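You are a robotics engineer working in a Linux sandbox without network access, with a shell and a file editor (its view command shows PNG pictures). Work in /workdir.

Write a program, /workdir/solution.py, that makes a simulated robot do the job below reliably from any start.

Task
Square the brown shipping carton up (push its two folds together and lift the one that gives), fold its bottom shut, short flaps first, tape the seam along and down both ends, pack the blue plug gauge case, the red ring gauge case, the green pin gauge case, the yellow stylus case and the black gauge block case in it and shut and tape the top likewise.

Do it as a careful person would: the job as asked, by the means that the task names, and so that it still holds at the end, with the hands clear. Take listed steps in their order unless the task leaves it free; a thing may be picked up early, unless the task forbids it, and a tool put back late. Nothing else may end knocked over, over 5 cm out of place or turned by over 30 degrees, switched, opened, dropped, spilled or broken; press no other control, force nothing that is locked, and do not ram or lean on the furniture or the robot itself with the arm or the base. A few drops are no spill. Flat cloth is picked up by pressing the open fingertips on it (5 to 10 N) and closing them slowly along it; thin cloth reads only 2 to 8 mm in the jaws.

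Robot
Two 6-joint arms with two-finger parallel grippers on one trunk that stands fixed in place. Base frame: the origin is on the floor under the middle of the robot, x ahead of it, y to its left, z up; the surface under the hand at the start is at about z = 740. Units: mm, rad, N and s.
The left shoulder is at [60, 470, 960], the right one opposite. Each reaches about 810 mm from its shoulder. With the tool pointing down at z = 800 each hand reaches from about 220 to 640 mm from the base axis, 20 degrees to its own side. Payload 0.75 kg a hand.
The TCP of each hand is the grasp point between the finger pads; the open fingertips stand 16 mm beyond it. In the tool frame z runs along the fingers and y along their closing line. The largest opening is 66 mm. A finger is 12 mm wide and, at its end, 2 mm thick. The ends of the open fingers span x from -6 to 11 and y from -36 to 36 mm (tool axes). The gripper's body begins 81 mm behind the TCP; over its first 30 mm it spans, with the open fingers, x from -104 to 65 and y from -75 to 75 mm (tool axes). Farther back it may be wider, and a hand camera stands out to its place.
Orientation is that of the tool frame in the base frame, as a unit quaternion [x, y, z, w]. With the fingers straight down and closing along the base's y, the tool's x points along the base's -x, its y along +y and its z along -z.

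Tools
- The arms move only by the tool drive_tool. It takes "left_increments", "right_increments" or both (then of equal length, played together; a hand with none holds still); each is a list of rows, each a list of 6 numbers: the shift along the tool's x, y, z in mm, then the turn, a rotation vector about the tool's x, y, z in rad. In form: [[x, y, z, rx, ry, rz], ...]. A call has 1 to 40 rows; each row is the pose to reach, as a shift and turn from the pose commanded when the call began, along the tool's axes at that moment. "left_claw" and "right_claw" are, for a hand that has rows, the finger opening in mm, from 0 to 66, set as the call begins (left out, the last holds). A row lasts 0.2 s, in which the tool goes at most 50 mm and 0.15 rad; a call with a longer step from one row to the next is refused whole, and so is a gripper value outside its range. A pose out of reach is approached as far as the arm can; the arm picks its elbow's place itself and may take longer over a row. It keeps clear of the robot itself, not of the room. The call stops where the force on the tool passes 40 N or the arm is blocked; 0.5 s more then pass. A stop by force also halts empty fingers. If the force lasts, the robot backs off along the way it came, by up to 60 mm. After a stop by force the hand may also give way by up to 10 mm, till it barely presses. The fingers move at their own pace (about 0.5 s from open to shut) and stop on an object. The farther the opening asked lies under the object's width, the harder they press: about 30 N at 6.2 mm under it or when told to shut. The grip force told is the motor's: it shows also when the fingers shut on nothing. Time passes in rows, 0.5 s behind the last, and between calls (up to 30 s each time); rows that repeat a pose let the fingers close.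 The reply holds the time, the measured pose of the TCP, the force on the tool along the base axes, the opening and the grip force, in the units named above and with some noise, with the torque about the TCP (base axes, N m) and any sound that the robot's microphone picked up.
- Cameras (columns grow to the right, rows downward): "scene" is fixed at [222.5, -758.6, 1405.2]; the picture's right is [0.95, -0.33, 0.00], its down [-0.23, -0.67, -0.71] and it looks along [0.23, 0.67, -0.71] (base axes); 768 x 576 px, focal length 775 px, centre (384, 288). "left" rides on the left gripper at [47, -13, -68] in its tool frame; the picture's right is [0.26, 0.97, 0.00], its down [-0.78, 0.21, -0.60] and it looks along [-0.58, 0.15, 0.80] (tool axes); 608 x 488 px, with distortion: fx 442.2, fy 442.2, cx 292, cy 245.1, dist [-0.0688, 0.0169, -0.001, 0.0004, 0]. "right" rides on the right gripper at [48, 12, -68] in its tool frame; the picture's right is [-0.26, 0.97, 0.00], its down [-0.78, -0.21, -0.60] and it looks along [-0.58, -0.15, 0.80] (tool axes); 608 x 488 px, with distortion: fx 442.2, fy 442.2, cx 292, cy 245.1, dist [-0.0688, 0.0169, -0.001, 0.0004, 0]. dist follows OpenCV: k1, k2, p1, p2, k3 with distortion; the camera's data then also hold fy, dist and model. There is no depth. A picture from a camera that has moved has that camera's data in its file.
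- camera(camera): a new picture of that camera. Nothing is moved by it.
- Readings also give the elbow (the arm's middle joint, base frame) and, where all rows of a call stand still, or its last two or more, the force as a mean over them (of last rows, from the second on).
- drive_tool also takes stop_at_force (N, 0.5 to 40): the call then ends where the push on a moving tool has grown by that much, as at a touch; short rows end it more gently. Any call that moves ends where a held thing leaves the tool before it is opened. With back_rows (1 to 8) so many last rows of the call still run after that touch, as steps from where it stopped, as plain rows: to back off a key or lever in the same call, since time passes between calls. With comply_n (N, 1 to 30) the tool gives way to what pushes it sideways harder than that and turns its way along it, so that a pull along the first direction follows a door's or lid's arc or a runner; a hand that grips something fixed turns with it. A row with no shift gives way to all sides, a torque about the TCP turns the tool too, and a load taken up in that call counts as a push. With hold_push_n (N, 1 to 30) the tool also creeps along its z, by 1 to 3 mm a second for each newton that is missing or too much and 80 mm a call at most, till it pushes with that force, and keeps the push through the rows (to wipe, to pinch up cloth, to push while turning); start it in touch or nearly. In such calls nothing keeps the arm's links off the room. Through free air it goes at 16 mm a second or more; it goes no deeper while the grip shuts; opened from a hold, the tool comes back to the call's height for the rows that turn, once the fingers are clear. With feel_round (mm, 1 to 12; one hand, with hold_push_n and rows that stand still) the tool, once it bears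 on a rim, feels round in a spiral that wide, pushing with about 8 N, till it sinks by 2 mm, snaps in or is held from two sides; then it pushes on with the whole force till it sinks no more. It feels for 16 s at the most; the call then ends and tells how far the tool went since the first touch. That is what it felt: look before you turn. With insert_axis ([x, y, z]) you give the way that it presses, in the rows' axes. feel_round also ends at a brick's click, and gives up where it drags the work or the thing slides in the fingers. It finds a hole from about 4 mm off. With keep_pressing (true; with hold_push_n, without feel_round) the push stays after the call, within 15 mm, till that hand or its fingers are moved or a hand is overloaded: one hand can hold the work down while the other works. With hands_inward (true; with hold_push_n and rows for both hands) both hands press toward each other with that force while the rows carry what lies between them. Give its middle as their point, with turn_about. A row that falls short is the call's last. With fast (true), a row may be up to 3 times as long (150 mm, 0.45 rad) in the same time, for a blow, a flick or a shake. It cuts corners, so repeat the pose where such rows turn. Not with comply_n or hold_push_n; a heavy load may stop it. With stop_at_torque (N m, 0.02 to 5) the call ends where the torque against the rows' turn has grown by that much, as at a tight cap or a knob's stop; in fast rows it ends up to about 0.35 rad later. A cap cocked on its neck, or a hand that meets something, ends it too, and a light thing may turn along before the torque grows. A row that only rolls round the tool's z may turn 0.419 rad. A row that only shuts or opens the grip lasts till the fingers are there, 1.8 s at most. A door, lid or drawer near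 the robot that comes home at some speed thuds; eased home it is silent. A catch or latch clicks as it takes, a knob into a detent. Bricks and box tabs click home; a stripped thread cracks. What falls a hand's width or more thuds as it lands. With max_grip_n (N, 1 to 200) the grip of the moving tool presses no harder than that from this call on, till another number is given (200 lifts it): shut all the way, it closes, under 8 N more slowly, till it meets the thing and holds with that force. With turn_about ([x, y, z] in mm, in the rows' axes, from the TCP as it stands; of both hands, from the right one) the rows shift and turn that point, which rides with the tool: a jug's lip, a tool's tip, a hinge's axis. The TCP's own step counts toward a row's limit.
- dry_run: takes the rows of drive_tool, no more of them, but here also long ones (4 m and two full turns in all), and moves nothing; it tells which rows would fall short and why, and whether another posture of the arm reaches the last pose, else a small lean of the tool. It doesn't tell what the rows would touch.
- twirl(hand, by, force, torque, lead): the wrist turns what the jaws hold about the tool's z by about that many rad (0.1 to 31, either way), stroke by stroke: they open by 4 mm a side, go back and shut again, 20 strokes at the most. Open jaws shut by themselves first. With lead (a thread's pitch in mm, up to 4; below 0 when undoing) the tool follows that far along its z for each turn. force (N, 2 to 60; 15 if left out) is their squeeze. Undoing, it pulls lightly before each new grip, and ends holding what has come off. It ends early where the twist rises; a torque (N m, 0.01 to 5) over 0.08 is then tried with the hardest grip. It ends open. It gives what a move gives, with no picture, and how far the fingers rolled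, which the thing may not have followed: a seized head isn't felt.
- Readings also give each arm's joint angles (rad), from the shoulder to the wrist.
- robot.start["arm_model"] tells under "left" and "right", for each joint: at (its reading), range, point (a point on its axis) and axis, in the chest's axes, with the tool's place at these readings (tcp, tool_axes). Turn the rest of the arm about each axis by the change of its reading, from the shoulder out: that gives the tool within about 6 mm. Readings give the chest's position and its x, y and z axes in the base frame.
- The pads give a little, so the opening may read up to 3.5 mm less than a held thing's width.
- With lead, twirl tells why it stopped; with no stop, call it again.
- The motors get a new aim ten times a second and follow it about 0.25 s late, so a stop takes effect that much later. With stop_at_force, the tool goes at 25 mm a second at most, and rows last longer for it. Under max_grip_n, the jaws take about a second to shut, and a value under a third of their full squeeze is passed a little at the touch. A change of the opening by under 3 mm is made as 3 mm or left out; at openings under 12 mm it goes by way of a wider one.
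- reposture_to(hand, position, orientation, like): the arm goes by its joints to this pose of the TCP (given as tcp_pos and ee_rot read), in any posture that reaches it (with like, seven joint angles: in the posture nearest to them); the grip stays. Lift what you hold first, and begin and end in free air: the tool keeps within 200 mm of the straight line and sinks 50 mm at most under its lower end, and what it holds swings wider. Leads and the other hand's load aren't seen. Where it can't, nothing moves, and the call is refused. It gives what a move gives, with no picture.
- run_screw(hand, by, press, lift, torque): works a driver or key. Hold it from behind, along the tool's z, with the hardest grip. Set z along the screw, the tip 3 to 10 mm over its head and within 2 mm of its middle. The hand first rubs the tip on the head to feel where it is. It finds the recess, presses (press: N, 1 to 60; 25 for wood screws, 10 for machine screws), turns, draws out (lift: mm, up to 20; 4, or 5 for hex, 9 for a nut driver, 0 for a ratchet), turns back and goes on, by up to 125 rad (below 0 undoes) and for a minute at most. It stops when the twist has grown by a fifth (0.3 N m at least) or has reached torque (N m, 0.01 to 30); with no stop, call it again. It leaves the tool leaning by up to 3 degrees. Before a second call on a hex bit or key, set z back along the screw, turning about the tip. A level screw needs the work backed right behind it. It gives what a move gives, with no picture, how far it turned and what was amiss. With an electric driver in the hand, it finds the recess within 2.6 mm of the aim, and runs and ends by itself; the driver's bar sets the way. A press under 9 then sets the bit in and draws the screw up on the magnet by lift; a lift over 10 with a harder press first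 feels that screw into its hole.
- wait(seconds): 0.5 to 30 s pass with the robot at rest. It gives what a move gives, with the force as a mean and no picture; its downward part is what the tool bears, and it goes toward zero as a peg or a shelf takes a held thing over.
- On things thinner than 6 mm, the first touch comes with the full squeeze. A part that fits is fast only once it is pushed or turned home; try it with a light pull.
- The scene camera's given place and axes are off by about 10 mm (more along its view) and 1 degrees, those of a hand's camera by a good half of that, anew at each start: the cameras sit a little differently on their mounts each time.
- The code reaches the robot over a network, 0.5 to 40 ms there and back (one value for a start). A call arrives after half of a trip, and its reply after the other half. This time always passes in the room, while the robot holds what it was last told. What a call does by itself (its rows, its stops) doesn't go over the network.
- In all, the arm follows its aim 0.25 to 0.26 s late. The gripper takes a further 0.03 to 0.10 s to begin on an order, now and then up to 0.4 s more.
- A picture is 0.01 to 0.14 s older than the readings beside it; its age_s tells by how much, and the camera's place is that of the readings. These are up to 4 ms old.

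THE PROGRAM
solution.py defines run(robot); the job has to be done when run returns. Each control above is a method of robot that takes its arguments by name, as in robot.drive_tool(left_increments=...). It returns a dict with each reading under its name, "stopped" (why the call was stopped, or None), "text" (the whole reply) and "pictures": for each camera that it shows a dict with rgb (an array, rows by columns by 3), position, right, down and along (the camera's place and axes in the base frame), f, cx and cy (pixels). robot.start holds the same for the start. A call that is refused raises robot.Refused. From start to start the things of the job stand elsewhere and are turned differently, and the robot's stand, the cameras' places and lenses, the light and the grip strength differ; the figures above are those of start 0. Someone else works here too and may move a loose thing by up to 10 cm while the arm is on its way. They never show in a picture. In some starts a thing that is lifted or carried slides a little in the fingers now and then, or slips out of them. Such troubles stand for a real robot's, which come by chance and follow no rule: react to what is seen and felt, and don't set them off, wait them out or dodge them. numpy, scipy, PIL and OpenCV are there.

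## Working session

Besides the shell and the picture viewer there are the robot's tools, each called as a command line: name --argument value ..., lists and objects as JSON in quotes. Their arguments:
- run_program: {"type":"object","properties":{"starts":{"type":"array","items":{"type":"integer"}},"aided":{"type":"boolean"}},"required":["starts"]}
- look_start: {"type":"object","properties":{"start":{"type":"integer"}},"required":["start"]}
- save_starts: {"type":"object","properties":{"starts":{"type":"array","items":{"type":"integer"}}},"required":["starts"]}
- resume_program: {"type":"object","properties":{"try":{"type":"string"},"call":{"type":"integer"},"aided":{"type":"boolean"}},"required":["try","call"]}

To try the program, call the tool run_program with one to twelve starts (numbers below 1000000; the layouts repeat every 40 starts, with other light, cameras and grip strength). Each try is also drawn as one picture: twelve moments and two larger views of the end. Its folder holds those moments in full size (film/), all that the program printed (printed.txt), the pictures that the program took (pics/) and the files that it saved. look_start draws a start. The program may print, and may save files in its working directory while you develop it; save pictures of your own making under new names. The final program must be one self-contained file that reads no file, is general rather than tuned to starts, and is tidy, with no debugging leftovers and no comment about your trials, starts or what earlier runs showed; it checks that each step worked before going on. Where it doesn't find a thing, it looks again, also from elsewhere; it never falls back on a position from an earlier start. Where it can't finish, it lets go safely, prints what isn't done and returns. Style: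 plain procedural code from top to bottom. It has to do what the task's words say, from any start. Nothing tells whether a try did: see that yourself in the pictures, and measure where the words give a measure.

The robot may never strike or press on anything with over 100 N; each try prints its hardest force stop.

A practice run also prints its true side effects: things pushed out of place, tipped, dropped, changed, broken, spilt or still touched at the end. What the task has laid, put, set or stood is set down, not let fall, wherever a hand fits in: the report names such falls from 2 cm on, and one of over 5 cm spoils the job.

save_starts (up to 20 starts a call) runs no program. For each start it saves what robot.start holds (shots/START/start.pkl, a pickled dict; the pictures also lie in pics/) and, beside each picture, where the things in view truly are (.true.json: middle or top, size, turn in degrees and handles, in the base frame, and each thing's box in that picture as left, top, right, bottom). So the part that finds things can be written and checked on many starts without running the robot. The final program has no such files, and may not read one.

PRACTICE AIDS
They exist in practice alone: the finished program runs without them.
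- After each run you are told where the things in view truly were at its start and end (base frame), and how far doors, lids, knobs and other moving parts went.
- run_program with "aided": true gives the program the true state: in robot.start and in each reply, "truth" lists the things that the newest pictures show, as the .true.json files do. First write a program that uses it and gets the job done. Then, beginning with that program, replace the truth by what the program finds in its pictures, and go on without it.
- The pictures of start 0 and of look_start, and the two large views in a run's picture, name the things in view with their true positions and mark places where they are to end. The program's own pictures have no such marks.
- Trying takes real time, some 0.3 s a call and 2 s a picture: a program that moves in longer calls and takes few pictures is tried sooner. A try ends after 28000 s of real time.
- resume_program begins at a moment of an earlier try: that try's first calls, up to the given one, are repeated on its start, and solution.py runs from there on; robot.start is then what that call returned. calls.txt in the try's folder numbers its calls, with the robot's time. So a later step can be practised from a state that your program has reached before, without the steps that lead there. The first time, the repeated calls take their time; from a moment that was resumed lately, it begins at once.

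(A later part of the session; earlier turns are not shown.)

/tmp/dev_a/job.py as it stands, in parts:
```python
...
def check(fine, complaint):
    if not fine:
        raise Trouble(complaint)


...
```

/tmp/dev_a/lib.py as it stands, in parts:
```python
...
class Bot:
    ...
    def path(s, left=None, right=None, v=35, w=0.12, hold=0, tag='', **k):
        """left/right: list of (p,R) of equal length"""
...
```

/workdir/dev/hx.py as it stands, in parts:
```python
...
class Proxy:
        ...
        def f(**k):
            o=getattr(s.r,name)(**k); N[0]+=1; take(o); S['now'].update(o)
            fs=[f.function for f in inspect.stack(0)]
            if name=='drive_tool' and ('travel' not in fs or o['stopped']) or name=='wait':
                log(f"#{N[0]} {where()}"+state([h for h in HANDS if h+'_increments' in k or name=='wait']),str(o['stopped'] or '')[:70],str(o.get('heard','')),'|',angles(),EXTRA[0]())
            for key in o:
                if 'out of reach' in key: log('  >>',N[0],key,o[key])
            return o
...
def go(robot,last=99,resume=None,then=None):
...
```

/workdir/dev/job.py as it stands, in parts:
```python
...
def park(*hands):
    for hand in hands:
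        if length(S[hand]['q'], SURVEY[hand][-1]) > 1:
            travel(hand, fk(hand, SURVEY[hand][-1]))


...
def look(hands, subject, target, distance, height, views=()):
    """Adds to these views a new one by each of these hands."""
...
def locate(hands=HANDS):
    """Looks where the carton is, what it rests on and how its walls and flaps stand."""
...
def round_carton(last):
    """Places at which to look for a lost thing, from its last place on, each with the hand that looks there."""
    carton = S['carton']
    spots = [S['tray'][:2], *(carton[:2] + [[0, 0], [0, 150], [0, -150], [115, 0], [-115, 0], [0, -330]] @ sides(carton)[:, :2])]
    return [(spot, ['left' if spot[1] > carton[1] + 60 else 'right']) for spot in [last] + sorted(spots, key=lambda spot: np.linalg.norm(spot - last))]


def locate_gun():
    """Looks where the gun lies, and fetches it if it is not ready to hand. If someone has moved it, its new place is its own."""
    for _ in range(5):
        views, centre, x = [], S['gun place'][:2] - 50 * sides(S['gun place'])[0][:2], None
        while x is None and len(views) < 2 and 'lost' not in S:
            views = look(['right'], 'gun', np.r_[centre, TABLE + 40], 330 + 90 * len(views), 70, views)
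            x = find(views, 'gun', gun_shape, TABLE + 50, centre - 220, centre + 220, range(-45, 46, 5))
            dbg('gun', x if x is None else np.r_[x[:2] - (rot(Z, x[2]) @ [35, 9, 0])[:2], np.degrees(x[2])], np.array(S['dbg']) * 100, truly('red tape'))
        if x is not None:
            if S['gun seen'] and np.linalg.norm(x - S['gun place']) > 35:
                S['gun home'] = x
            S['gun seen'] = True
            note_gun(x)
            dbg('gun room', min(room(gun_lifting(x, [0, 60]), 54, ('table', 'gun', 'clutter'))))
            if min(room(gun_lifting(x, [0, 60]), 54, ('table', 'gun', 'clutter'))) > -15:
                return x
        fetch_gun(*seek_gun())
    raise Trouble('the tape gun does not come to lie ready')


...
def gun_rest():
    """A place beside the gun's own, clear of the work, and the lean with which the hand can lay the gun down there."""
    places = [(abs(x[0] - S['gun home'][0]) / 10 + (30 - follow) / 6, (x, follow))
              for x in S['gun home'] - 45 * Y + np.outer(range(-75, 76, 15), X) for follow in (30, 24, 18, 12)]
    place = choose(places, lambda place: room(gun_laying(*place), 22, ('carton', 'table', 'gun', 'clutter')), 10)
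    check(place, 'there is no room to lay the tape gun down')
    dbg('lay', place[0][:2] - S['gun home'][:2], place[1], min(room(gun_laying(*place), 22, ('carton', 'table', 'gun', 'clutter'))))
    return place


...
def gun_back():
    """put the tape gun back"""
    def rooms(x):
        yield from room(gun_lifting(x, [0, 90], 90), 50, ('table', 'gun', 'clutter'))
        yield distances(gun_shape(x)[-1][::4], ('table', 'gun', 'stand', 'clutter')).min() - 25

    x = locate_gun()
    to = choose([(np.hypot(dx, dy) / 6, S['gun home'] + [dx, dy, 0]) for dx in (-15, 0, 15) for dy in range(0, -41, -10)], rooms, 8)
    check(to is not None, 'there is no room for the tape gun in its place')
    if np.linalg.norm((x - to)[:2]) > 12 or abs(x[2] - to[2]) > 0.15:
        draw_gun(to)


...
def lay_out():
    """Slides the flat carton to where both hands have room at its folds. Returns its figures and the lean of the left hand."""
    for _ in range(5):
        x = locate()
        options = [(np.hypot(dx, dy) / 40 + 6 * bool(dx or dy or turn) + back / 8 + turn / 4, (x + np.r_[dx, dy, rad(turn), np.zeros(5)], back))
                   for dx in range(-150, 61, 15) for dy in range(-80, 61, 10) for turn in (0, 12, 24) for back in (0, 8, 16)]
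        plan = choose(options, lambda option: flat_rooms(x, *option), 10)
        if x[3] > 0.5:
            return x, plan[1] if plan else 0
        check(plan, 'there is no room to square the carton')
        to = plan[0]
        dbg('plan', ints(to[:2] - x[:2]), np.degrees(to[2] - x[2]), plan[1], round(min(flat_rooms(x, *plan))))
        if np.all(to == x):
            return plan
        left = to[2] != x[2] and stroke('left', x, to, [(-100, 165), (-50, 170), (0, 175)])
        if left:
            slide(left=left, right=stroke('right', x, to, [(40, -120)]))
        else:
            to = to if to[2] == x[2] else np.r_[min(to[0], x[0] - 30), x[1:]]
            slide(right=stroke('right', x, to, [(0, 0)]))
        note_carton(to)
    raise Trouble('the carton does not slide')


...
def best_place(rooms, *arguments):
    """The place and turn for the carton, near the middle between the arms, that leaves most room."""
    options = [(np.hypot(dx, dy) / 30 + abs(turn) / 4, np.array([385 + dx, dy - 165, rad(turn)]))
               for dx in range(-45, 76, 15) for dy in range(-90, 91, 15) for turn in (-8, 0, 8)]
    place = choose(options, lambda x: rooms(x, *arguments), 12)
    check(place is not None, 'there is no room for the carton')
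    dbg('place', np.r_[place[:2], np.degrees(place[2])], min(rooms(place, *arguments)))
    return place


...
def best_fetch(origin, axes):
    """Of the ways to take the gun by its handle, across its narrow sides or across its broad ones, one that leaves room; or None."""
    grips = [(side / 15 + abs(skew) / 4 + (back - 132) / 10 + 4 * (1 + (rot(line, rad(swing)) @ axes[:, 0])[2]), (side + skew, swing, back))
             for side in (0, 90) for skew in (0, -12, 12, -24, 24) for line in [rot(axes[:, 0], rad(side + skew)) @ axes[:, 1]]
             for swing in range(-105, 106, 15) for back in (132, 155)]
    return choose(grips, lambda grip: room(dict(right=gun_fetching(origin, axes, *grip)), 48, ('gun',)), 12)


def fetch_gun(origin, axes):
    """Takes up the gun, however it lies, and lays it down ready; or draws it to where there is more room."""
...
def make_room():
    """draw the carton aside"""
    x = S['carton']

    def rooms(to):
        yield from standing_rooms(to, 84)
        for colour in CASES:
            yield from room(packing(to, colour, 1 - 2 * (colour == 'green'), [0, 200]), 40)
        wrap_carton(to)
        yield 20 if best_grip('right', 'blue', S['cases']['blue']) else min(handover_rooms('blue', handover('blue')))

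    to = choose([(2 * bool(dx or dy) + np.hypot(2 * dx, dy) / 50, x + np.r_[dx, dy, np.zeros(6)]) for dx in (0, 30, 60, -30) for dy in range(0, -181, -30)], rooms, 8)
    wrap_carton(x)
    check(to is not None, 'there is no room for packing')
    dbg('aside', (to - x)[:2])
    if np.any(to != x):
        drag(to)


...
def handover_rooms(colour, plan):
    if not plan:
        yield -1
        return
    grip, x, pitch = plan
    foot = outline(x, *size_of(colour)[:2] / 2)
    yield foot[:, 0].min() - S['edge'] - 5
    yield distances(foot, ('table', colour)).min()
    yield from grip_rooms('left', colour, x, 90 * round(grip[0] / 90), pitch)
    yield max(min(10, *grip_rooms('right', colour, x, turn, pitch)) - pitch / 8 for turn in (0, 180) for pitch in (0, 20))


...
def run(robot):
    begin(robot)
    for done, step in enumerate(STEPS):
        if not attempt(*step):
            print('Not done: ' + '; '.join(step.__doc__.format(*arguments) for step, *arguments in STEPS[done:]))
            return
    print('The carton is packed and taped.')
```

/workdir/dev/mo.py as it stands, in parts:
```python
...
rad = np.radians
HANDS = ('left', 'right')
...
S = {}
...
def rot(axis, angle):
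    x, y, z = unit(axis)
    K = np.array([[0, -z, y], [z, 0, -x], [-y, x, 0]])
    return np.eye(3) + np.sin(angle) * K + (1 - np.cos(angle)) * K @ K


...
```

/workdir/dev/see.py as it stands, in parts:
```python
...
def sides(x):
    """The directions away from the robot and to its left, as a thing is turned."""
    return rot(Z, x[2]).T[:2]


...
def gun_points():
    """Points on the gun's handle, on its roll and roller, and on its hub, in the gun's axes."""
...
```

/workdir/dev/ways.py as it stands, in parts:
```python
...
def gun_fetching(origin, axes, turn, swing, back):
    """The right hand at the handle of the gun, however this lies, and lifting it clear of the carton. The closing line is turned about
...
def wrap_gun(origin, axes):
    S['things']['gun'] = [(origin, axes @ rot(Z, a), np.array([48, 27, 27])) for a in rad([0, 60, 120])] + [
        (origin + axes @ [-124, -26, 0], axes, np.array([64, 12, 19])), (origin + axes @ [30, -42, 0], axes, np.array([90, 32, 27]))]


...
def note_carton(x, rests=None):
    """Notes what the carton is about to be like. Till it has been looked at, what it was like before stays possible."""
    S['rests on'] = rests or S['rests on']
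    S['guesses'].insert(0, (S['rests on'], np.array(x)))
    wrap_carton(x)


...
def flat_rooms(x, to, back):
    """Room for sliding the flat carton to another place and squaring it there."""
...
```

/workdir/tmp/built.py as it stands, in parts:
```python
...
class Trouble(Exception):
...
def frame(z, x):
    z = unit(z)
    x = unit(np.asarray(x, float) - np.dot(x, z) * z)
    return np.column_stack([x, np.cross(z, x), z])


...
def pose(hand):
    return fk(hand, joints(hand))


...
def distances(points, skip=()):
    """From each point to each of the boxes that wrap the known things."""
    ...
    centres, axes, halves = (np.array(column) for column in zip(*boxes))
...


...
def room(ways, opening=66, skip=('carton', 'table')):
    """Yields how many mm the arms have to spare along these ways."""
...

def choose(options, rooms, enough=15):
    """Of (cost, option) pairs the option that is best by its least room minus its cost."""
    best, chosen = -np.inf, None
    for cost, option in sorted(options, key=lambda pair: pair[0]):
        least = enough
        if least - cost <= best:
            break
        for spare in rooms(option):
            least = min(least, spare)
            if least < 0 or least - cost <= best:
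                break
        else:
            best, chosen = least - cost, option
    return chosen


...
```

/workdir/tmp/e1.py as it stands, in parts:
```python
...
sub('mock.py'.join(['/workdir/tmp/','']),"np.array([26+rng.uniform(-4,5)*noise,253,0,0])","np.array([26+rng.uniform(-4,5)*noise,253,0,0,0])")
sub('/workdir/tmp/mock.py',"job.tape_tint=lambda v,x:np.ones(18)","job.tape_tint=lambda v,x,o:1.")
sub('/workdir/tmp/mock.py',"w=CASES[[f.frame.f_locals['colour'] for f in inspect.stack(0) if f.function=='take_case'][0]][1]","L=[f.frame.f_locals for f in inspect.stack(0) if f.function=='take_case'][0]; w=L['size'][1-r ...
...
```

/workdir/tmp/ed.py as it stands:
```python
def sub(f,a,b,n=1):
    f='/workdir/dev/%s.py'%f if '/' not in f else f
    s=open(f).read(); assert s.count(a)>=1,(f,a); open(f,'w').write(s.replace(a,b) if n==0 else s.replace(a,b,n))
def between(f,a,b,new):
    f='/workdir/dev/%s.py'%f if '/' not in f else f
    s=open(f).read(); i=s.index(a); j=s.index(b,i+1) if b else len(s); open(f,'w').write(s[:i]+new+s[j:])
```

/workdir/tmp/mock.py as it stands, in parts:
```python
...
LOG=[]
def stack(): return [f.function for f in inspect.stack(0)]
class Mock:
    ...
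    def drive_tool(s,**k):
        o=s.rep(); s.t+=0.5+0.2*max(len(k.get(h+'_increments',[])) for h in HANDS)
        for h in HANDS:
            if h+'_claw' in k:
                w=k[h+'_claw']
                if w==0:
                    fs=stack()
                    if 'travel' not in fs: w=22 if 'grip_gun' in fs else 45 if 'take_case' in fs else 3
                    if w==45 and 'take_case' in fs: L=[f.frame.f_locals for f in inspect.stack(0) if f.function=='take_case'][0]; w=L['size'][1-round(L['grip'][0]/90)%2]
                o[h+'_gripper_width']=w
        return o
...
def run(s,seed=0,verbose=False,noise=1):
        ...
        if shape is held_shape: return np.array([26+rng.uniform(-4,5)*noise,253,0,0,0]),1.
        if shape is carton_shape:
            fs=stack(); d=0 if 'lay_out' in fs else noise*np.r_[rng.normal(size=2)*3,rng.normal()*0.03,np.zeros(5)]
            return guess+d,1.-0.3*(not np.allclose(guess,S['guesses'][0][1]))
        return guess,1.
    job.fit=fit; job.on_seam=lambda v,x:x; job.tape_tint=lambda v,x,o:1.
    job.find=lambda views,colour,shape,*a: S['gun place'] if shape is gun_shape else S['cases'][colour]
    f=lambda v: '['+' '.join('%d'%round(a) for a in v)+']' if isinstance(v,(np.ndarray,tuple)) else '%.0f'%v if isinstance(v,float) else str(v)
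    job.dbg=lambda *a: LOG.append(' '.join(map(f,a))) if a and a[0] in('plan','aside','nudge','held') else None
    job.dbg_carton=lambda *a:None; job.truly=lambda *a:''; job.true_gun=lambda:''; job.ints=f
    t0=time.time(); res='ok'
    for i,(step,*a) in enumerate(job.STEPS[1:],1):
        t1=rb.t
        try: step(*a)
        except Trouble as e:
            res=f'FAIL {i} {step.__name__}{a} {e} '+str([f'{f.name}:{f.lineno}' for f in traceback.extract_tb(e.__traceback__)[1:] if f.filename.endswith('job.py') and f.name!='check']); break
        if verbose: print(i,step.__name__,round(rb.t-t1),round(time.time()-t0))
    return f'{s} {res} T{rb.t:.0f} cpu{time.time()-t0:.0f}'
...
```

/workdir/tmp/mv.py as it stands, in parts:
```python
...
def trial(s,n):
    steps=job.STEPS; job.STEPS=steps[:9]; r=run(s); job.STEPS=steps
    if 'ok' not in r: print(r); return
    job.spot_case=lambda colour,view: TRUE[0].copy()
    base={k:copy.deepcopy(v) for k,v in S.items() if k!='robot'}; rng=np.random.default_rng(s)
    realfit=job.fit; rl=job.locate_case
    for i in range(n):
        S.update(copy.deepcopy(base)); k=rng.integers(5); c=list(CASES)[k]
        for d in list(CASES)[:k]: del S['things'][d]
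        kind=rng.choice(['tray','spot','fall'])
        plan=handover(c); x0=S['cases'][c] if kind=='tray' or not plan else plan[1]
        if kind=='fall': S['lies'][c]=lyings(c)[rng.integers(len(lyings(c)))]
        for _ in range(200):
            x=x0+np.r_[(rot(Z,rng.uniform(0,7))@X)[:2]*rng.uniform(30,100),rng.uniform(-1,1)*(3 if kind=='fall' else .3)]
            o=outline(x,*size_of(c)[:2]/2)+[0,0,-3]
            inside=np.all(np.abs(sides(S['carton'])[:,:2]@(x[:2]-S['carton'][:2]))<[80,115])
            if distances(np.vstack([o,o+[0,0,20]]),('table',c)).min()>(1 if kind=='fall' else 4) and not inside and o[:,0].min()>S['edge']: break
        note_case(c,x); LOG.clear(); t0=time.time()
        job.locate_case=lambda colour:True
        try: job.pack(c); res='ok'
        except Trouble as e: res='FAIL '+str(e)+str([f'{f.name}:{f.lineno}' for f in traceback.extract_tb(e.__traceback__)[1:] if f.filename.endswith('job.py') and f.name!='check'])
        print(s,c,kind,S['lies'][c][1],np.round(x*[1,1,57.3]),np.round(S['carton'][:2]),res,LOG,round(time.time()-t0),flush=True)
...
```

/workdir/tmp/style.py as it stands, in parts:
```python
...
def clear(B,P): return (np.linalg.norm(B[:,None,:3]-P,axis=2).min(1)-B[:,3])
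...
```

```bash
cd /workdir/tmp; cat > e8.py <<'E'
from ed import *
sub('mo','def choose(options, rooms, enough=15):','def choose(options, rooms, enough=15, slack=0):')
sub('mo','by its least room minus its cost."""','by its least room minus its cost; None if all lack more room than the slack."""')
sub('mo','if least < 0 or least - cost <= best:','if least < -slack or least - cost <= best:')
sub('job',"""    for _ in range(5):
        x = locate()
        options = [(np.hypot(dx, dy) / 40""","""    for slack in range(0, 16, 3):
        x = locate()
        options = [(np.hypot(dx, dy) / 40""")
sub('job',"flat_rooms(x, *option), 10)","flat_rooms(x, *option), 10, slack)")
sub('job',"        check(plan, 'there is no room to square the carton')\n","        if not plan:\n            continue\n")
sub('job',"raise Trouble('the carton does not slide')","raise Trouble('the carton does not come to lie where there is room to square it')")
sub('job',"rooms(x, *arguments), 12)","rooms(x, *arguments), 12, 3 * S['tries'])")
sub('job',"for dy in range(0, -181, -30)], rooms, 8)","for dy in range(0, -181, -30)],\n                rooms, 8, 3 * S['tries'])")
sub('job',"for dy in range(0, -41, -10)], rooms, 8)","for dy in range(0, -41, -10)], rooms, 8, 4 * S['tries'])")
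sub('job',"('carton', 'table', 'gun', 'clutter')), 10)","('carton', 'table', 'gun', 'clutter')), 10, 3 * S['tries'])")
sub('/workdir/tmp/mock.py',"if a and a[0] in('plan','aside','nudge','held')","if a and a[0] in('plan','aside','nudge','held','gun room','fetch')")
sub('/workdir/tmp/mock.py',"job.dbg_carton=lambda *a:None;","job.dbg_carton=job.dbg_gun=lambda *a:None;")
sub('/workdir/tmp/mock.py',"w=22 if 'grip_gun' in fs else","w=22 if 'grip_gun' in fs else (30 if [f.frame.f_locals for f in inspect.stack(0) if f.function=='fetch_gun'][0]['grip'][0]>45 else 22) if 'fetch_gun' in fs and 'slide' not in fs else")
sub('/workdir/tmp/mv.py',"job.spot_case=lambda colour,view: TRUE[0].copy()\n","pass\n")
E
python3 e8.py; cat > gf.py <<'E'
"""random falls of the gun: can it be fetched?"""
from mock import *
import copy
def fallen(rng,kind):
    c=S['carton']; w,u=sides(c)
    for _ in range(3000):
        yaw=rng.uniform(-np.pi,np.pi); p=np.r_[c[:2],0]+[rng.uniform(-200,120),rng.uniform(-420,-130) if rng.uniform()<.8 else rng.uniform(-130,260),0]
        roll={'up':0,'down':np.pi,'edge':rng.choice([-1,1])*np.pi/2,'lean':rng.uniform(-3,3)}[kind]; pitch=rng.uniform(.2,1.) if kind=='lean' else 0
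        A=rot(Z,yaw)@rot(Y,pitch)@rot(X,roll); P=np.vstack(gun_points())@A.T; p[2]=TABLE+3-P[:,2].min()
        if kind in('up','down'): p[2]=TABLE+29
        d=distances(p+P,('table','gun','tray')).min(); inside=np.all(np.abs(sides(c)[:,:2]@(p[:2]-c[:2]))<[80,115])
        dh=distances(p+gun_points()[0]@A.T,('table','gun','tray')).min()
        if d>1 and not inside and p[0]>S['edge']+10 and (kind!='lean' or dh<8): return p,A
    return None,None
def trial(s,n):
    steps=job.STEPS; rng=np.random.default_rng(s); job.STEPS=steps[:5] if s%2 else steps[:15]; r=run(s); job.STEPS=steps
    if 'ok' not in r: print(r); return
    note_carton(np.r_[S['carton'][:4],rad([90]*4)]); S['guesses']=S['guesses'][:1]; job.park(*HANDS)
    base={k:copy.deepcopy(v) for k,v in S.items() if k!='robot'}
    for i in range(n):
        S.update(copy.deepcopy(base)); kind=['up','up','down','edge','lean','lean'][i%6]; o,A=fallen(rng,kind)
        if o is None: continue
        LOG.clear(); t0=time.time(); o0=o; res='LOOP'
        try:
            for k in range(4):
                wrap_gun(o,A); S.pop('lost',None); views=[]; hands=round_carton(o[:2])[0][1]
                for _ in range(4): views=job.look(hands,'gun',o+A@[-50,-15,0],380,55,views)
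                job.fetch_gun(o,A)
                if 'lost' not in S: res='ok'; break
                o=S['things']['gun'][0][0]
        except Trouble as e: res='FAIL '+str(e)+str([f'{f.name}:{f.lineno}' for f in traceback.extract_tb(e.__traceback__)[1:] if f.filename.endswith('job.py') and f.name!='check'])
        print(s,kind,np.round(o0),np.round(A[:,0],1),np.round(A[:,2],1),np.round(S['carton'][:2]),res,LOG,round(time.time()-t0),flush=True)
for s in sys.argv[1:]: trial(int(s),6)
E
nproc; (timeout 560 python3 gf.py 1 3 6 9 12 15 18 21 > gf1.log 2>&1 &); timeout 560 python3 gf.py 23 26 27 29 32 35 38 39 > gf2.log 2>&1; sleep 15; cat gf1.log gf2.log | grep -c " ok "; cat gf1.log gf2.log | grep -v " ok " | cut -c1-260 | head -50
```

```text
2
7
1 edge [408.  78. 814.] [-0.2 -1.   0. ] [-1.   0.2  0. ] [ 404. -168.] FAIL no hand has room to draw it aside['fetch_gun:469', 'nudge:721'] ['fetch None'] 0
1 lean [397. -13. 841.] [-0.2  0.9 -0.4] [0.5 0.5 0.7] [ 404. -168.] FAIL no hand has room to draw it aside['fetch_gun:469', 'nudge:721'] ['fetch None'] 0
1 lean [ 467. -348.  796.] [ 0.8 -0.2 -0.5] [-0.3  0.7 -0.6] [ 404. -168.] FAIL the right arm cannot go there['fetch_gun:480'] ['fetch [24 -45 132]'] 1
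/workdir/dev/job.py:479: RuntimeWarning: invalid value encountered in arcsin
  carry_gun(np.clip(np.degrees(np.arcsin(axes[:, 0] @ way[-1][1][:, 0])), -38, 38), length, 0)
numpy/linalg/_linalg.py:2431: RuntimeWarning: invalid value encountered in det
  r = _umath_linalg.det(a, signature=signature)
Traceback (most recent call last):
  File "/workdir/tmp/gf.py", line 33, in <module>
    for s in sys.argv[1:]: trial(int(s),6)
                           ~~~~~^^^^^^^^^^
  File "/workdir/tmp/gf.py", line 28, in trial
    job.fetch_gun(o,A)
    ~~~~~~~~~~~~~^^^^^
  File "/workdir/dev/job.py", line 480, in fetch_gun
    move(right=way[2:], speed=8, turn=0.06)
    ~~~~^^^^^^^^^^^^^^^^^^^^^^^^^^^^^^^^^^^
  File "/workdir/dev/mo.py", line 223, in move
    play(tracks, **options)
    ~~~~^^^^^^^^^^^^^^^^^^^
  File "/workdir/dev/mo.py", line 180, in play
    n = int(max(max(np.linalg.norm(p1 - p0) / 48, np.linalg.norm(rotvec(R1 @ R0.T)) / 0.145) for p0, R0, p1, R1 in steps.values())) + 1
            ~~~^^^^^^^^^^^^^^^^^^^^^^^^^^^^^^^^^^^^^^^^^^^^^^^^^^^^^^^^^^^^^^^^^^^^^^^^^^^^^^^^^^^^^^^^^^^^^^^^^^^^^^^^^^^^^^^^^^^
  File "/workdir/dev/mo.py", line 180, in <genexpr>
    n = int(max(max(np.linalg.norm(p1 - p0) / 48, np.linalg.norm(rotvec(R1 @ R0.T)) / 0.145) for p0, R0, p1, R1 in steps.values())) + 1
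                                                                 ~~~~~~^^^^^^^^^^^
  File "/workdir/dev/mo.py", line 48, in rotvec
    return Rotation.from_matrix(R).as_rotvec()
           ~~~~~~~~~~~~~~~~~~~~^^^
  File "scipy/spatial/transform/_rotation.pyx", line 1159, in scipy.spatial.transform._rotation.Rotation.from_matrix
numpy.linalg.LinAlgError: SVD did not converge
/workdir/dev/job.py:479: RuntimeWarning: invalid value encountered in arcsin
  carry_gun(np.clip(np.degrees(np.arcsin(axes[:, 0] @ way[-1][1][:, 0])), -38, 38), length, 0)
numpy/linalg/_linalg.py:2431: RuntimeWarning: invalid value encountered in det
  r = _umath_linalg.det(a, signature=signature)
Traceback (most recent call last):
  File "/workdir/tmp/gf.py", line 33, in <module>
    for s in sys.argv[1:]: trial(int(s),6)
                           ~~~~~^^^^^^^^^^
  File "/workdir/tmp/gf.py", line 28, in trial
    job.fetch_gun(o,A)
    ~~~~~~~~~~~~~^^^^^
  File "/workdir/dev/job.py", line 480, in fetch_gun
    move(right=way[2:], speed=8, turn=0.06)
    ~~~~^^^^^^^^^^^^^^^^^^^^^^^^^^^^^^^^^^^
```

```bash
cd /workdir/tmp; cat > e9.py <<'E'
from ed import *
between('job','def best_fetch(origin, axes):','def fetch_gun(','''def best_fetch(origin, axes):
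    """Of the ways to take the gun by its handle, across its narrow sides or across its broad ones, one that leaves room; or None."""
    def rooms(grip):
        way = gun_fetching(origin, axes, *grip)
        yield from room(dict(right=way), 48, ('gun',))
        yield 100 * (0.9 - np.abs(np.diff([ik('right', *pose[:2]) for pose in way], axis=0)).max())

    return choose([(side / 15 + abs(skew) / 4 + (back - 132) / 10 + 4 * (1 + (rot(line, rad(swing)) @ axes[:, 0])[2]), (side + skew, swing, back))
                   for side in (0, 90) for skew in (0, -12, 12, -24, 24) for line in [rot(axes[:, 0], rad(side + skew)) @ axes[:, 1]]
                   for swing in range(-105, 106, 15) for back in (132, 155) if abs(line[2]) < 0.9], rooms, 12)


''')
E
python3 e9.py; (timeout 560 python3 gf.py 1 3 6 9 12 15 18 21 > gf1.log 2>&1 &); timeout 560 python3 gf.py 23 26 27 29 32 35 38 39 > gf2.log 2>&1; sleep 15; cat gf1.log gf2.log | grep -c " ok "; cat gf1.log gf2.log | grep -v " ok " | sed 's/no hand has room to draw it aside.*nudge:...../NOROOM/' | cut -c1-200 | head -50
```

```text
8
1 edge [408.  78. 814.] [-0.2 -1.   0. ] [-1.   0.2  0. ] [ 404. -168.] FAIL NOROOM ['fetch None'] 0
1 lean [397. -13. 841.] [-0.2  0.9 -0.4] [0.5 0.5 0.7] [ 404. -168.] FAIL NOROOM ['fetch None'] 0
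/workdir/dev/job.py:483: RuntimeWarning: invalid value encountered in arcsin
  carry_gun(np.clip(np.degrees(np.arcsin(axes[:, 0] @ way[-1][1][:, 0])), -38, 38), length, 0)
numpy/linalg/_linalg.py:2431: RuntimeWarning: invalid value encountered in det
  r = _umath_linalg.det(a, signature=signature)
Traceback (most recent call last):
  File "/workdir/tmp/gf.py", line 33, in <module>
    for s in sys.argv[1:]: trial(int(s),6)
                           ~~~~~^^^^^^^^^^
  File "/workdir/tmp/gf.py", line 28, in trial
    job.fetch_gun(o,A)
    ~~~~~~~~~~~~~^^^^^
  File "/workdir/dev/job.py", line 484, in fetch_gun
    move(right=way[2:], speed=8, turn=0.06)
    ~~~~^^^^^^^^^^^^^^^^^^^^^^^^^^^^^^^^^^^
  File "/workdir/dev/mo.py", line 223, in move
    play(tracks, **options)
    ~~~~^^^^^^^^^^^^^^^^^^^
  File "/workdir/dev/mo.py", line 180, in play
    n = int(max(max(np.linalg.norm(p1 - p0) / 48, np.linalg.norm(rotvec(R1 @ R0.T)) / 0.145) for p0, R0, p1, R1 in steps.values())) + 1
            ~~~^^^^^^^^^^^^^^^^^^^^^^^^^^^^^^^^^^^^^^^^^^^^^^^^^^^^^^^^^^^^^^^^^^^^^^^^^^^^^^^^^^^^^^^^^^^^^^^^^^^^^^^^^^^^^^^^^^^
  File "/workdir/dev/mo.py", line 180, in <genexpr>
    n = int(max(max(np.linalg.norm(p1 - p0) / 48, np.linalg.norm(rotvec(R1 @ R0.T)) / 0.145) for p0, R0, p1, R1 in steps.values())) + 1
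                                                                 ~~~~~~^^^^^^^^^^^
  File "/workdir/dev/mo.py", line 48, in rotvec
    return Rotation.from_matrix(R).as_rotvec()
           ~~~~~~~~~~~~~~~~~~~~^^^
  File "scipy/spatial/transform/_rotation.pyx", line 1159, in scipy.spatial.transform._rotation.Rotation.from_matrix
numpy.linalg.LinAlgError: SVD did not converge
/workdir/dev/job.py:483: RuntimeWarning: invalid value encountered in arcsin
  carry_gun(np.clip(np.degrees(np.arcsin(axes[:, 0] @ way[-1][1][:, 0])), -38, 38), length, 0)
numpy/linalg/_linalg.py:2431: RuntimeWarning: invalid value encountered in det
  r = _umath_linalg.det(a, signature=signature)
Traceback (most recent call last):
  File "/workdir/tmp/gf.py", line 33, in <module>
    for s in sys.argv[1:]: trial(int(s),6)
                           ~~~~~^^^^^^^^^^
  File "/workdir/tmp/gf.py", line 28, in trial
    job.fetch_gun(o,A)
    ~~~~~~~~~~~~~^^^^^
  File "/workdir/dev/job.py", line 484, in fetch_gun
    move(right=way[2:], speed=8, turn=0.06)
    ~~~~^^^^^^^^^^^^^^^^^^^^^^^^^^^^^^^^^^^
  File "/workdir/dev/mo.py", line 223, in move
```

```bash
cd /workdir/tmp; python3 - <<'E'
from ed import *
sub('job',"np.clip(np.degrees(np.arcsin(axes[:, 0] @ way[-1][1][:, 0])), -38, 38)","np.degrees(np.arcsin(np.clip(axes[:, 0] @ way[-1][1][:, 0], -0.6, 0.6)))")
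E
(timeout 560 python3 gf.py 1 3 6 9 12 15 18 21 > gf1.log 2>&1 &); timeout 560 python3 gf.py 23 26 27 29 32 35 38 39 > gf2.log 2>&1; sleep 10; cat gf1.log gf2.log | grep -c " ok "; cat gf1.log gf2.log | grep -v " ok " | sed 's/no hand has room to draw it aside.*nudge:...../NOROOM/' | cut -c1-200 | head -50
```

```text
78
1 edge [408.  78. 814.] [-0.2 -1.   0. ] [-1.   0.2  0. ] [ 404. -168.] FAIL NOROOM ['fetch None'] 0
1 lean [397. -13. 841.] [-0.2  0.9 -0.4] [0.5 0.5 0.7] [ 404. -168.] FAIL NOROOM ['fetch None'] 0
18 up [466.  63. 769.] [0.1 1.  0. ] [0. 0. 1.] [ 376. -177.] FAIL NOROOM ['fetch None', 'nudge left [60 -104 0]', 'fetch None'] 1
26 down [439.  71. 769.] [0.2 1.  0. ] [ 0. -0. -1.] [ 382. -163.] FAIL NOROOM ['fetch None', 'nudge left [-13 -22 0]', 'fetch None', 'nudge left [-13 -22 0]', 'fetch None'] 1
27 down [ 349. -347.  769.] [-0.2 -1.   0. ] [-0.  0. -1.] [ 357. -165.] FAIL NOROOM ['fetch None'] 0
27 lean [325.  25. 797.] [-0.8  0.5 -0.4] [-0.6 -0.7  0.3] [ 357. -165.] FAIL NOROOM ['fetch None'] 0
32 up [326.  83. 769.] [-1.  -0.1  0. ] [0. 0. 1.] [ 379. -162.] FAIL NOROOM ['fetch None'] 0
35 up [466.  54. 769.] [ 1.  -0.3  0. ] [0. 0. 1.] [ 375. -168.] FAIL NOROOM ['fetch None', 'nudge left [0 -25 0]', 'fetch None', 'nudge left [22 -13 0]', 'fetch None'] 2
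39 edge [ 502. -519.  794.] [-0.5  0.9  0. ] [-0.9 -0.5  0. ] [ 386. -156.] FAIL NOROOM ['fetch None'] 0
```

```bash
cd /workdir; sed -n '131p;160p;184p' runs/070_start60/calls.txt; cat >> dev/hx.py <<'E'
def with_drops(robot,count,span=170,seed=None):
    """practice only: lets the gun go at random moments"""
    rng=np.random.default_rng(seed or int(robot.start['left_tcp_pos'][0]*10)); st=dict(left=count,at=None); drive=robot.drive_tool
    class R:
        start=robot.start; Refused=robot.Refused
        def __getattr__(s,n): return getattr(robot,n)
        def drive_tool(s,**k):
            fs=[f.function for f in inspect.stack(0)]
            if 'take_gun' in fs and 'locate_gun' not in fs and S['right']['load'][0]>1.9 and st['at'] is None and st['left']: st['at']=S['now']['time_s']+rng.uniform(2,span*(1 if min(S['carton'][[4,6]])<1.5 else 0.55))
            if st['at'] and 'fetch_gun' not in fs and 'recover' not in fs and S['right']['load'][0]>1.9 and 'right_increments' in k and 'right_claw' not in k:
                n=int((st['at']-S['now']['time_s'])/0.2)
                if n<len(k['right_increments']):
                    st.update(at=None,left=st['left']-1); n=max(n,1)
                    drive(**{a:(v[:n] if 'increments' in a else v) for a,v in k.items()}); N[0]+=1
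                    drive(right_increments=[[0]*6]*6,right_claw=30); N[0]+=1
                    return dict(drive(right_increments=[[0]*6]*4,right_claw=0),stopped='DROPPED on purpose')
            return drive(**k)
    return R()
E
cat > solution.py <<'E'
import sys; sys.path.insert(0,'/workdir/dev')
from hx import *
def run(robot): go(with_drops(robot,3),5)
E
```

```text
131 333.6 s drive_tool
160 424.6 s drive_tool
184 513.0 s drive_tool
```

run_program --starts '[507,524,531,556]' --aided true

```text
start 507: the program ran to its end; ended at 632 s after 259 calls; force stops 0; side effects: none; picture: runs/071_start507/film.png
truly, at the start (base frame, mm): brown shipping carton middle [314.0, -8.0, 742.0], turned -113.0 degrees; blue plug gauge case middle [392.0, 306.0, 758.0], turned -90.0 degrees; brown shipping carton inside top [273.0, 9.0, 823.0], turned -113.0 degrees; red ring gauge case middle [412.0, 220.0, 759.0], turned -90.0 degrees; green pin gauge case middle [250.0, 220.0, 760.0], turned -90.0 degrees; yellow stylus case middle [265.0, 306.0, 757.0], turned -90.0 degrees; black gauge block case middle [330.0, 220.0, 758.0], turned -90.0 degrees; brown shipping carton left wall middle [327.0, 24.0, 748.0], turned to 2.0 degrees (shut 90.0, open 0.0); brown shipping carton left bottom flap middle [247.0, 58.0, 748.0], turned to 0.0 degrees (shut 90.0, open 0.0); brown shipping carton front bottom flap middle [229.0, 27.0, 742.0], turned to 0.0 degrees (shut 90.0, open 0.0); brown shipping carton left top flap middle [408.0, -10.0, 748.0], turned to 0.0 degrees (shut 90.0, open 0.0); brown shipping carton back wall middle [251.0, -156.0, 751.0], turned to 178.0 degrees (shut 90.0, open 0.0); brown shipping carton front top flap middle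 [398.0, -44.0, 742.0], turned to 0.0 degrees (shut 90.0, open 0.0); brown shipping carton back bottom flap middle [167.0, -120.0, 751.0], turned to 0.0 degrees (shut 90.0, open 0.0); brown shipping carton back top flap middle [335.0, -191.0, 751.0], turned to 0.0 degrees (shut 90.0, open 0.0); grey outgoing tray middle [330.0, 260.0, 748.0], turned -90.0 degrees
truly, at the end (base frame, mm): brown shipping carton middle [279.0, -107.0, 871.0], turned -91.0 degrees; blue plug gauge case middle [392.0, 306.0, 758.0], turned -90.0 degrees; brown shipping carton inside top [361.0, -109.0, 916.0], turned -91.0 degrees; red ring gauge case middle [412.0, 220.0, 759.0], turned -90.0 degrees; green pin gauge case middle [250.0, 220.0, 760.0], turned -90.0 degrees; yellow stylus case middle [265.0, 306.0, 757.0], turned -90.0 degrees; black gauge block case middle [330.0, 220.0, 758.0], turned -90.0 degrees; brown shipping carton front bottom flap middle [273.0, -107.0, 962.0], turned to -9.2 degrees (shut 90.0, open 0.0); brown shipping carton right bottom flap middle [354.0, -251.0, 959.0], turned to 0.0 degrees (shut 90.0, open 0.0); brown shipping carton right wall middle [354.0, -251.0, 871.0], turned to 71.3 degrees (shut 90.0, open 0.0); brown shipping carton left bottom flap middle [359.0, -18.0, 959.0], turned to 0.3 degrees (shut 90.0, open 0.0); brown shipping carton right top flap middle [354.0, -251.0, 784.0], turned to 0.1 degrees (shut 90.0, open 0.0); red tape gun middle [391.0, -377.0, 769.0], turned -8.0 degrees; brown shipping carton left wall middle [359.0, -17.0, 871.0], turned to 71.3 degrees (shut 90.0, open 0.0); brown shipping carton back bottom flap middle [435.0, -161.0, 963.0], turned to -2.0 degrees (shut 90.0, open 0.0); yellow polishing cloth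 middle [301.0, -633.0, 759.0], its own corners [[245.0, -635.0, 741.0], [300.0, -715.0, 741.0], [351.0, -712.0, 745.0], [290.0, -494.0, 741.0]], 27% lying open
truly, parts that move: brown shipping carton left wall turns from 90 (shut) to 0 (open) degrees: 2 at the start, 2 to 135 on the way, 71.3 at the end; brown shipping carton left bottom flap turns from 90 (shut) to 0 (open) degrees: 0 at the start, 0 to 0.3 on the way, 0.3 at the end; brown shipping carton front bottom flap turns from 90 (shut) to 0 (open) degrees: 0 at the start, -9.2 to 0.1 on the way, -9.2 at the end; brown shipping carton left top flap turns from 90 (shut) to 0 (open) degrees: 0 at the start, -0.8 to 0 on the way, -0.8 at the end; brown shipping carton back wall turns from 90 (shut) to 0 (open) degrees: 178 at the start, 45 to 178 on the way, 108.7 at the end; brown shipping carton front top flap turns from 90 (shut) to 0 (open) degrees: 0 at the start, 0 to 1.3 on the way, 1.3 at the end; brown shipping carton back bottom flap turns from 90 (shut) to 0 (open) degrees: 0 at the start, -13.4 to 0.2 on the way, -2 at the end; brown shipping carton back top flap turns from 90 (shut) to 0 (open) degrees: 0 at the start, 0 to 0.6 on the way, 0.6 at the end
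Trouble while trying to stand the carton up: the carton is not to be seen
Trouble while trying to stand the carton up: the carton is not to be seen
Trouble while trying to stand the carton up: the carton is not to be seen
Trouble while trying to stand the carton up: the carton is not to be seen
Trouble while trying to stand the carton up: the carton is not to be seen

start 524: the program ran to its end; ended at 917 s after 393 calls; force stops 0; side effects: rp gun on the floor; picture: runs/071_start524/film.png
truly, at the start (base frame, mm): brown shipping carton middle [499.0, -172.0, 742.0], turned -72.0 degrees; blue plug gauge case middle [549.0, 167.0, 758.0], turned -89.0 degrees; brown shipping carton inside top [457.0, -186.0, 823.0], turned -72.0 degrees; red ring gauge case middle [571.0, 81.0, 759.0], turned -89.0 degrees; green pin gauge case middle [409.0, 77.0, 760.0], turned -89.0 degrees; yellow stylus case middle [422.0, 164.0, 757.0], turned -89.0 degrees; black gauge block case middle [489.0, 79.0, 758.0], turned -89.0 degrees; brown shipping carton left bottom flap middle [405.0, -166.0, 748.0], turned to 0.0 degrees (shut 90.0, open 0.0); brown shipping carton front bottom flap middle [412.0, -200.0, 742.0], turned to 0.0 degrees (shut 90.0, open 0.0); brown shipping carton left wall middle [488.0, -138.0, 748.0], turned to 2.0 degrees (shut 90.0, open 0.0); grey outgoing tray middle [488.0, 119.0, 748.0], turned -89.0 degrees; brown shipping carton back bottom flap middle [462.0, -352.0, 751.0], turned to 0.0 degrees (shut 90.0, open 0.0); brown shipping carton left top flap middle [571.0, -111.0, 748.0], turned to 0.0 degrees (shut 90.0, open 0.0); brown shipping carton back wall middle [549.0, -324.0, 751.0], turned to 178.0 degrees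 (shut 90.0, open 0.0); brown shipping carton front top flap middle [586.0, -143.0, 742.0], turned to 0.0 degrees (shut 90.0, open 0.0); brown shipping carton right bottom flap middle [477.0, -384.0, 745.0], turned to -0.0 degrees (shut 90.0, open 0.0)
truly, at the end (base frame, mm): brown shipping carton middle [306.0, -154.0, 871.0], turned -90.0 degrees; blue plug gauge case middle [549.0, 167.0, 758.0], turned -89.0 degrees; brown shipping carton inside top [387.0, -154.0, 916.0], turned -90.0 degrees; red ring gauge case middle [571.0, 81.0, 759.0], turned -89.0 degrees; green pin gauge case middle [409.0, 77.0, 760.0], turned -89.0 degrees; yellow stylus case middle [422.0, 164.0, 757.0], turned -89.0 degrees; black gauge block case middle [489.0, 79.0, 758.0], turned -89.0 degrees; brown shipping carton left bottom flap middle [386.0, -80.0, 914.0], turned to 95.3 degrees (shut 90.0, open 0.0); brown shipping carton right bottom flap middle [389.0, -233.0, 912.0], turned to 99.0 degrees (shut 90.0, open 0.0); brown shipping carton left wall middle [387.0, -39.0, 871.0], turned to 88.3 degrees (shut 90.0, open 0.0); brown shipping carton right wall middle [388.0, -273.0, 871.0], turned to 88.3 degrees (shut 90.0, open 0.0); brown shipping carton front bottom flap middle [346.0, -154.0, 922.0], turned to 90.5 degrees (shut 90.0, open 0.0); brown shipping carton back bottom flap middle [429.0, -158.0, 922.0], turned to 90.5 degrees (shut 90.0, open 0.0); brown shipping carton left top flap middle [387.0, -39.0, 784.0], turned to -0.0 degrees (shut 90.0, open 0.0); brown shipping carton right top flap middle [387.0, -273.0, 784.0], turned to 0.0 degrees (shut 90.0, open 0.0); brown shipping carton back wall middle [469.0, -158.0, 871.0], turned to 91.7 degrees (shut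 90.0, open 0.0)
truly, parts that move: brown shipping carton left bottom flap turns from 90 (shut) to 0 (open) degrees: 0 at the start, 0 to 151.3 on the way, 95.3 at the end; brown shipping carton front bottom flap turns from 90 (shut) to 0 (open) degrees: 0 at the start, 0 to 90.5 on the way, 90.5 at the end; brown shipping carton left wall turns from 90 (shut) to 0 (open) degrees: 2 at the start, 2 to 135 on the way, 88.3 at the end; brown shipping carton back bottom flap turns from 90 (shut) to 0 (open) degrees: 0 at the start, -13.4 to 90.6 on the way, 90.5 at the end; brown shipping carton left top flap turns from 90 (shut) to 0 (open) degrees: 0 at the start, 0 to 0 on the way, -0 at the end; brown shipping carton back wall turns from 90 (shut) to 0 (open) degrees: 178 at the start, 45 to 178 on the way, 91.7 at the end; brown shipping carton front top flap turns from 90 (shut) to 0 (open) degrees: 0 at the start, -1.2 to 1.3 on the way, 0.1 at the end; brown shipping carton right bottom flap turns from 90 (shut) to 0 (open) degrees: -0 at the start, -0 to 162.6 on the way, 99 at the end
Trouble while trying to tape the seam: the tape does not stick all along
Trouble while trying to tape the seam: DROPPED on purpose
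Trouble while trying to tape the seam: DROPPED on purpose
Trouble while trying to tape the seam: the tape gun is not to be seen
Trouble while trying to tape the seam: the tape gun is not to be seen

start 531: the program ran to its end; ended at 1457 s after 642 calls; force stops 0; side effects: none; picture: runs/071_start531/film.png
truly, at the start (base frame, mm): brown shipping carton middle [384.0, -158.0, 742.0], turned -88.0 degrees; blue plug gauge case middle [434.0, 170.0, 758.0], turned -82.0 degrees; brown shipping carton inside top [340.0, -160.0, 823.0], turned -88.0 degrees; red ring gauge case middle [466.0, 87.0, 759.0], turned -82.0 degrees; green pin gauge case middle [305.0, 65.0, 760.0], turned -82.0 degrees; yellow stylus case middle [308.0, 152.0, 757.0], turned -82.0 degrees; black gauge block case middle [384.0, 76.0, 758.0], turned -82.0 degrees; grey outgoing tray middle [379.0, 116.0, 748.0], turned -82.0 degrees; brown shipping carton back wall middle [390.0, -318.0, 751.0], turned to 178.0 degrees (shut 90.0, open 0.0); brown shipping carton back bottom flap middle [298.0, -321.0, 751.0], turned to 0.0 degrees (shut 90.0, open 0.0); brown shipping carton left wall middle [383.0, -123.0, 748.0], turned to 2.0 degrees (shut 90.0, open 0.0); brown shipping carton front bottom flap middle [293.0, -161.0, 742.0], turned to 0.0 degrees (shut 90.0, open 0.0); brown shipping carton left bottom flap middle [296.0, -126.0, 748.0], turned to 0.0 degrees (shut 90.0, open 0.0); brown shipping carton right wall middle [391.0, -353.0, 745.0], turned to 2.0 degrees (shut 90.0, open 0.0); brown shipping carton right bottom flap middle [304.0, -356.0, 745.0], turned to -0.0 degrees (shut 90.0, open 0.0); brown shipping carton back top flap middle [481.0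, -315.0, 751.0], turned to 0.0 degrees (shut 90.0, open 0.0)
truly, at the end (base frame, mm): brown shipping carton middle [356.0, -96.0, 871.0], turned -98.0 degrees; blue plug gauge case middle [434.0, 170.0, 758.0], turned -82.0 degrees; brown shipping carton inside top [437.0, -108.0, 916.0], turned -98.0 degrees; red ring gauge case middle [466.0, 87.0, 759.0], turned -82.0 degrees; green pin gauge case middle [305.0, 65.0, 760.0], turned -82.0 degrees; yellow stylus case middle [308.0, 152.0, 757.0], turned -82.0 degrees; black gauge block case middle [384.0, 76.0, 758.0], turned -82.0 degrees; brown shipping carton right bottom flap middle [427.0, -186.0, 913.0], turned to 96.7 degrees (shut 90.0, open 0.0); brown shipping carton left bottom flap middle [447.0, -35.0, 916.0], turned to 93.4 degrees (shut 90.0, open 0.0); brown shipping carton right wall middle [420.0, -226.0, 871.0], turned to 88.3 degrees (shut 90.0, open 0.0); brown shipping carton left wall middle [454.0, 5.0, 871.0], turned to 88.3 degrees (shut 90.0, open 0.0); brown shipping carton front bottom flap middle [397.0, -102.0, 922.0], turned to 90.4 degrees (shut 90.0, open 0.0); brown shipping carton back bottom flap middle [477.0, -119.0, 922.0], turned to 90.5 degrees (shut 90.0, open 0.0); brown shipping carton right top flap middle [420.0, -225.0, 784.0], turned to 1.3 degrees (shut 90.0, open 0.0); red tape gun middle [333.0, -259.0, 767.0], turned -35.0 degrees; brown shipping carton left top flap middle [454.0, 5.0, 784.0], turned to 0.7 degrees (shut 90.0, open 0.0)
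truly, parts that move: brown shipping carton back wall turns from 90 (shut) to 0 (open) degrees: 178 at the start, 45 to 178 on the way, 91.7 at the end; brown shipping carton back bottom flap turns from 90 (shut) to 0 (open) degrees: 0 at the start, -12.9 to 90.5 on the way, 90.5 at the end; brown shipping carton left wall turns from 90 (shut) to 0 (open) degrees: 2 at the start, 2 to 135 on the way, 88.3 at the end; brown shipping carton front bottom flap turns from 90 (shut) to 0 (open) degrees: 0 at the start, -0.5 to 90.4 on the way, 90.4 at the end; brown shipping carton left bottom flap turns from 90 (shut) to 0 (open) degrees: 0 at the start, 0 to 153.1 on the way, 93.4 at the end; brown shipping carton right wall turns from 90 (shut) to 0 (open) degrees: 2 at the start, 2 to 135 on the way, 88.3 at the end; brown shipping carton right bottom flap turns from 90 (shut) to 0 (open) degrees: -0 at the start, -0 to 158.8 on the way, 96.7 at the end; brown shipping carton back top flap turns from 90 (shut) to 0 (open) degrees: 0 at the start, -0.3 to 1.4 on the way, 0.9 at the end
Trouble while trying to tape the seam: DROPPED on purpose
Trouble while trying to tape the seam: the tape gun is not to be seen
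Trouble while trying to tape the seam: the tape gun is not to be seen
Trouble while trying to tape the seam: the tape gun is not to be seen
Trouble while trying to tape the seam: the tape gun is not to be seen

start 556: the program ran to its end; ended at 834 s after 343 calls; force stops 0; side effects: rp gun is still touched; picture: runs/071_start556/film.png
truly, at the start (base frame, mm): brown shipping carton middle [409.0, -158.0, 742.0], turned -89.0 degrees; blue plug gauge case middle [494.0, 160.0, 758.0], turned -90.0 degrees; brown shipping carton inside top [365.0, -159.0, 823.0], turned -89.0 degrees; red ring gauge case middle [513.0, 74.0, 759.0], turned -90.0 degrees; green pin gauge case middle [351.0, 75.0, 760.0], turned -90.0 degrees; yellow stylus case middle [367.0, 161.0, 757.0], turned -90.0 degrees; black gauge block case middle [431.0, 74.0, 758.0], turned -90.0 degrees; brown shipping carton back wall middle [411.0, -318.0, 751.0], turned to 178.0 degrees (shut 90.0, open 0.0); brown shipping carton left wall middle [409.0, -123.0, 748.0], turned to 2.0 degrees (shut 90.0, open 0.0); brown shipping carton back bottom flap middle [320.0, -319.0, 751.0], turned to 0.0 degrees (shut 90.0, open 0.0); brown shipping carton front bottom flap middle [318.0, -159.0, 742.0], turned to 0.0 degrees (shut 90.0, open 0.0); brown shipping carton back top flap middle [503.0, -317.0, 751.0], turned to 0.0 degrees (shut 90.0, open 0.0); brown shipping carton right wall middle [412.0, -353.0, 745.0], turned to 2.0 degrees (shut 90.0, open 0.0); brown shipping carton left bottom flap middle [322.0, -124.0, 748.0], turned to 0.0 degrees (shut 90.0, open 0.0); brown shipping carton front top flap middle [501.0, -157.0, 742.0], turned to 0.0 degrees (shut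 90.0, open 0.0); brown shipping carton left top flap middle [496.0, -122.0, 748.0], turned to 0.0 degrees (shut 90.0, open 0.0)
truly, at the end (base frame, mm): brown shipping carton middle [304.0, -152.0, 871.0], turned -93.0 degrees; brown shipping carton inside top [386.0, -157.0, 916.0], turned -93.0 degrees; red ring gauge case middle [513.0, 74.0, 759.0], turned -90.0 degrees; green pin gauge case middle [351.0, 75.0, 760.0], turned -90.0 degrees; black gauge block case middle [431.0, 74.0, 758.0], turned -90.0 degrees; brown shipping carton right bottom flap middle [382.0, -235.0, 913.0], turned to 97.0 degrees (shut 90.0, open 0.0); brown shipping carton left bottom flap middle [389.0, -83.0, 915.0], turned to 93.9 degrees (shut 90.0, open 0.0); brown shipping carton right wall middle [378.0, -276.0, 871.0], turned to 88.6 degrees (shut 90.0, open 0.0); brown shipping carton left wall middle [393.0, -42.0, 871.0], turned to 88.6 degrees (shut 90.0, open 0.0); red tape gun middle [270.0, -368.0, 807.0], turned -1.0 degrees; brown shipping carton front bottom flap middle [345.0, -155.0, 922.0], turned to 90.4 degrees (shut 90.0, open 0.0); brown shipping carton back bottom flap middle [426.0, -163.0, 922.0], turned to 90.2 degrees (shut 90.0, open 0.0); brown shipping carton right top flap middle [378.0, -276.0, 784.0], turned to 0.0 degrees (shut 90.0, open 0.0); brown shipping carton left top flap middle [393.0, -42.0, 784.0], turned to -0.0 degrees (shut 90.0, open 0.0); brown shipping carton back wall middle [467.0, -166.0, 871.0], turned to 91.4 degrees (shut 90.0, open 0.0); grey outgoing tray middle [431.0, 114.0, 748.0], turned -90.0 degrees
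truly, parts that move: brown shipping carton back wall turns from 90 (shut) to 0 (open) degrees: 178 at the start, 45 to 178 on the way, 91.4 at the end; brown shipping carton left wall turns from 90 (shut) to 0 (open) degrees: 2 at the start, 2 to 135 on the way, 88.6 at the end; brown shipping carton back bottom flap turns from 90 (shut) to 0 (open) degrees: 0 at the start, -12.6 to 90.6 on the way, 90.2 at the end; brown shipping carton front bottom flap turns from 90 (shut) to 0 (open) degrees: 0 at the start, 0 to 90.5 on the way, 90.4 at the end; brown shipping carton back top flap turns from 90 (shut) to 0 (open) degrees: 0 at the start, -0.9 to 0.8 on the way, 0.8 at the end; brown shipping carton right wall turns from 90 (shut) to 0 (open) degrees: 2 at the start, 2 to 135 on the way, 88.6 at the end; brown shipping carton left bottom flap turns from 90 (shut) to 0 (open) degrees: 0 at the start, 0 to 151.1 on the way, 93.9 at the end; brown shipping carton front top flap turns from 90 (shut) to 0 (open) degrees: 0 at the start, -1.3 to 1.1 on the way, 0.6 at the end
Trouble while trying to tape the seam: DROPPED on purpose
Trouble while trying to tape the seam: DROPPED on purpose
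Trouble while trying to tape the seam: right hand out of reach, approached as far as the arm can
Trouble while trying to tape the seam: right hand out of reach, approached as far as the arm can
Trouble while trying to tape the seam: right hand out of reach, approached as far as the arm can
```

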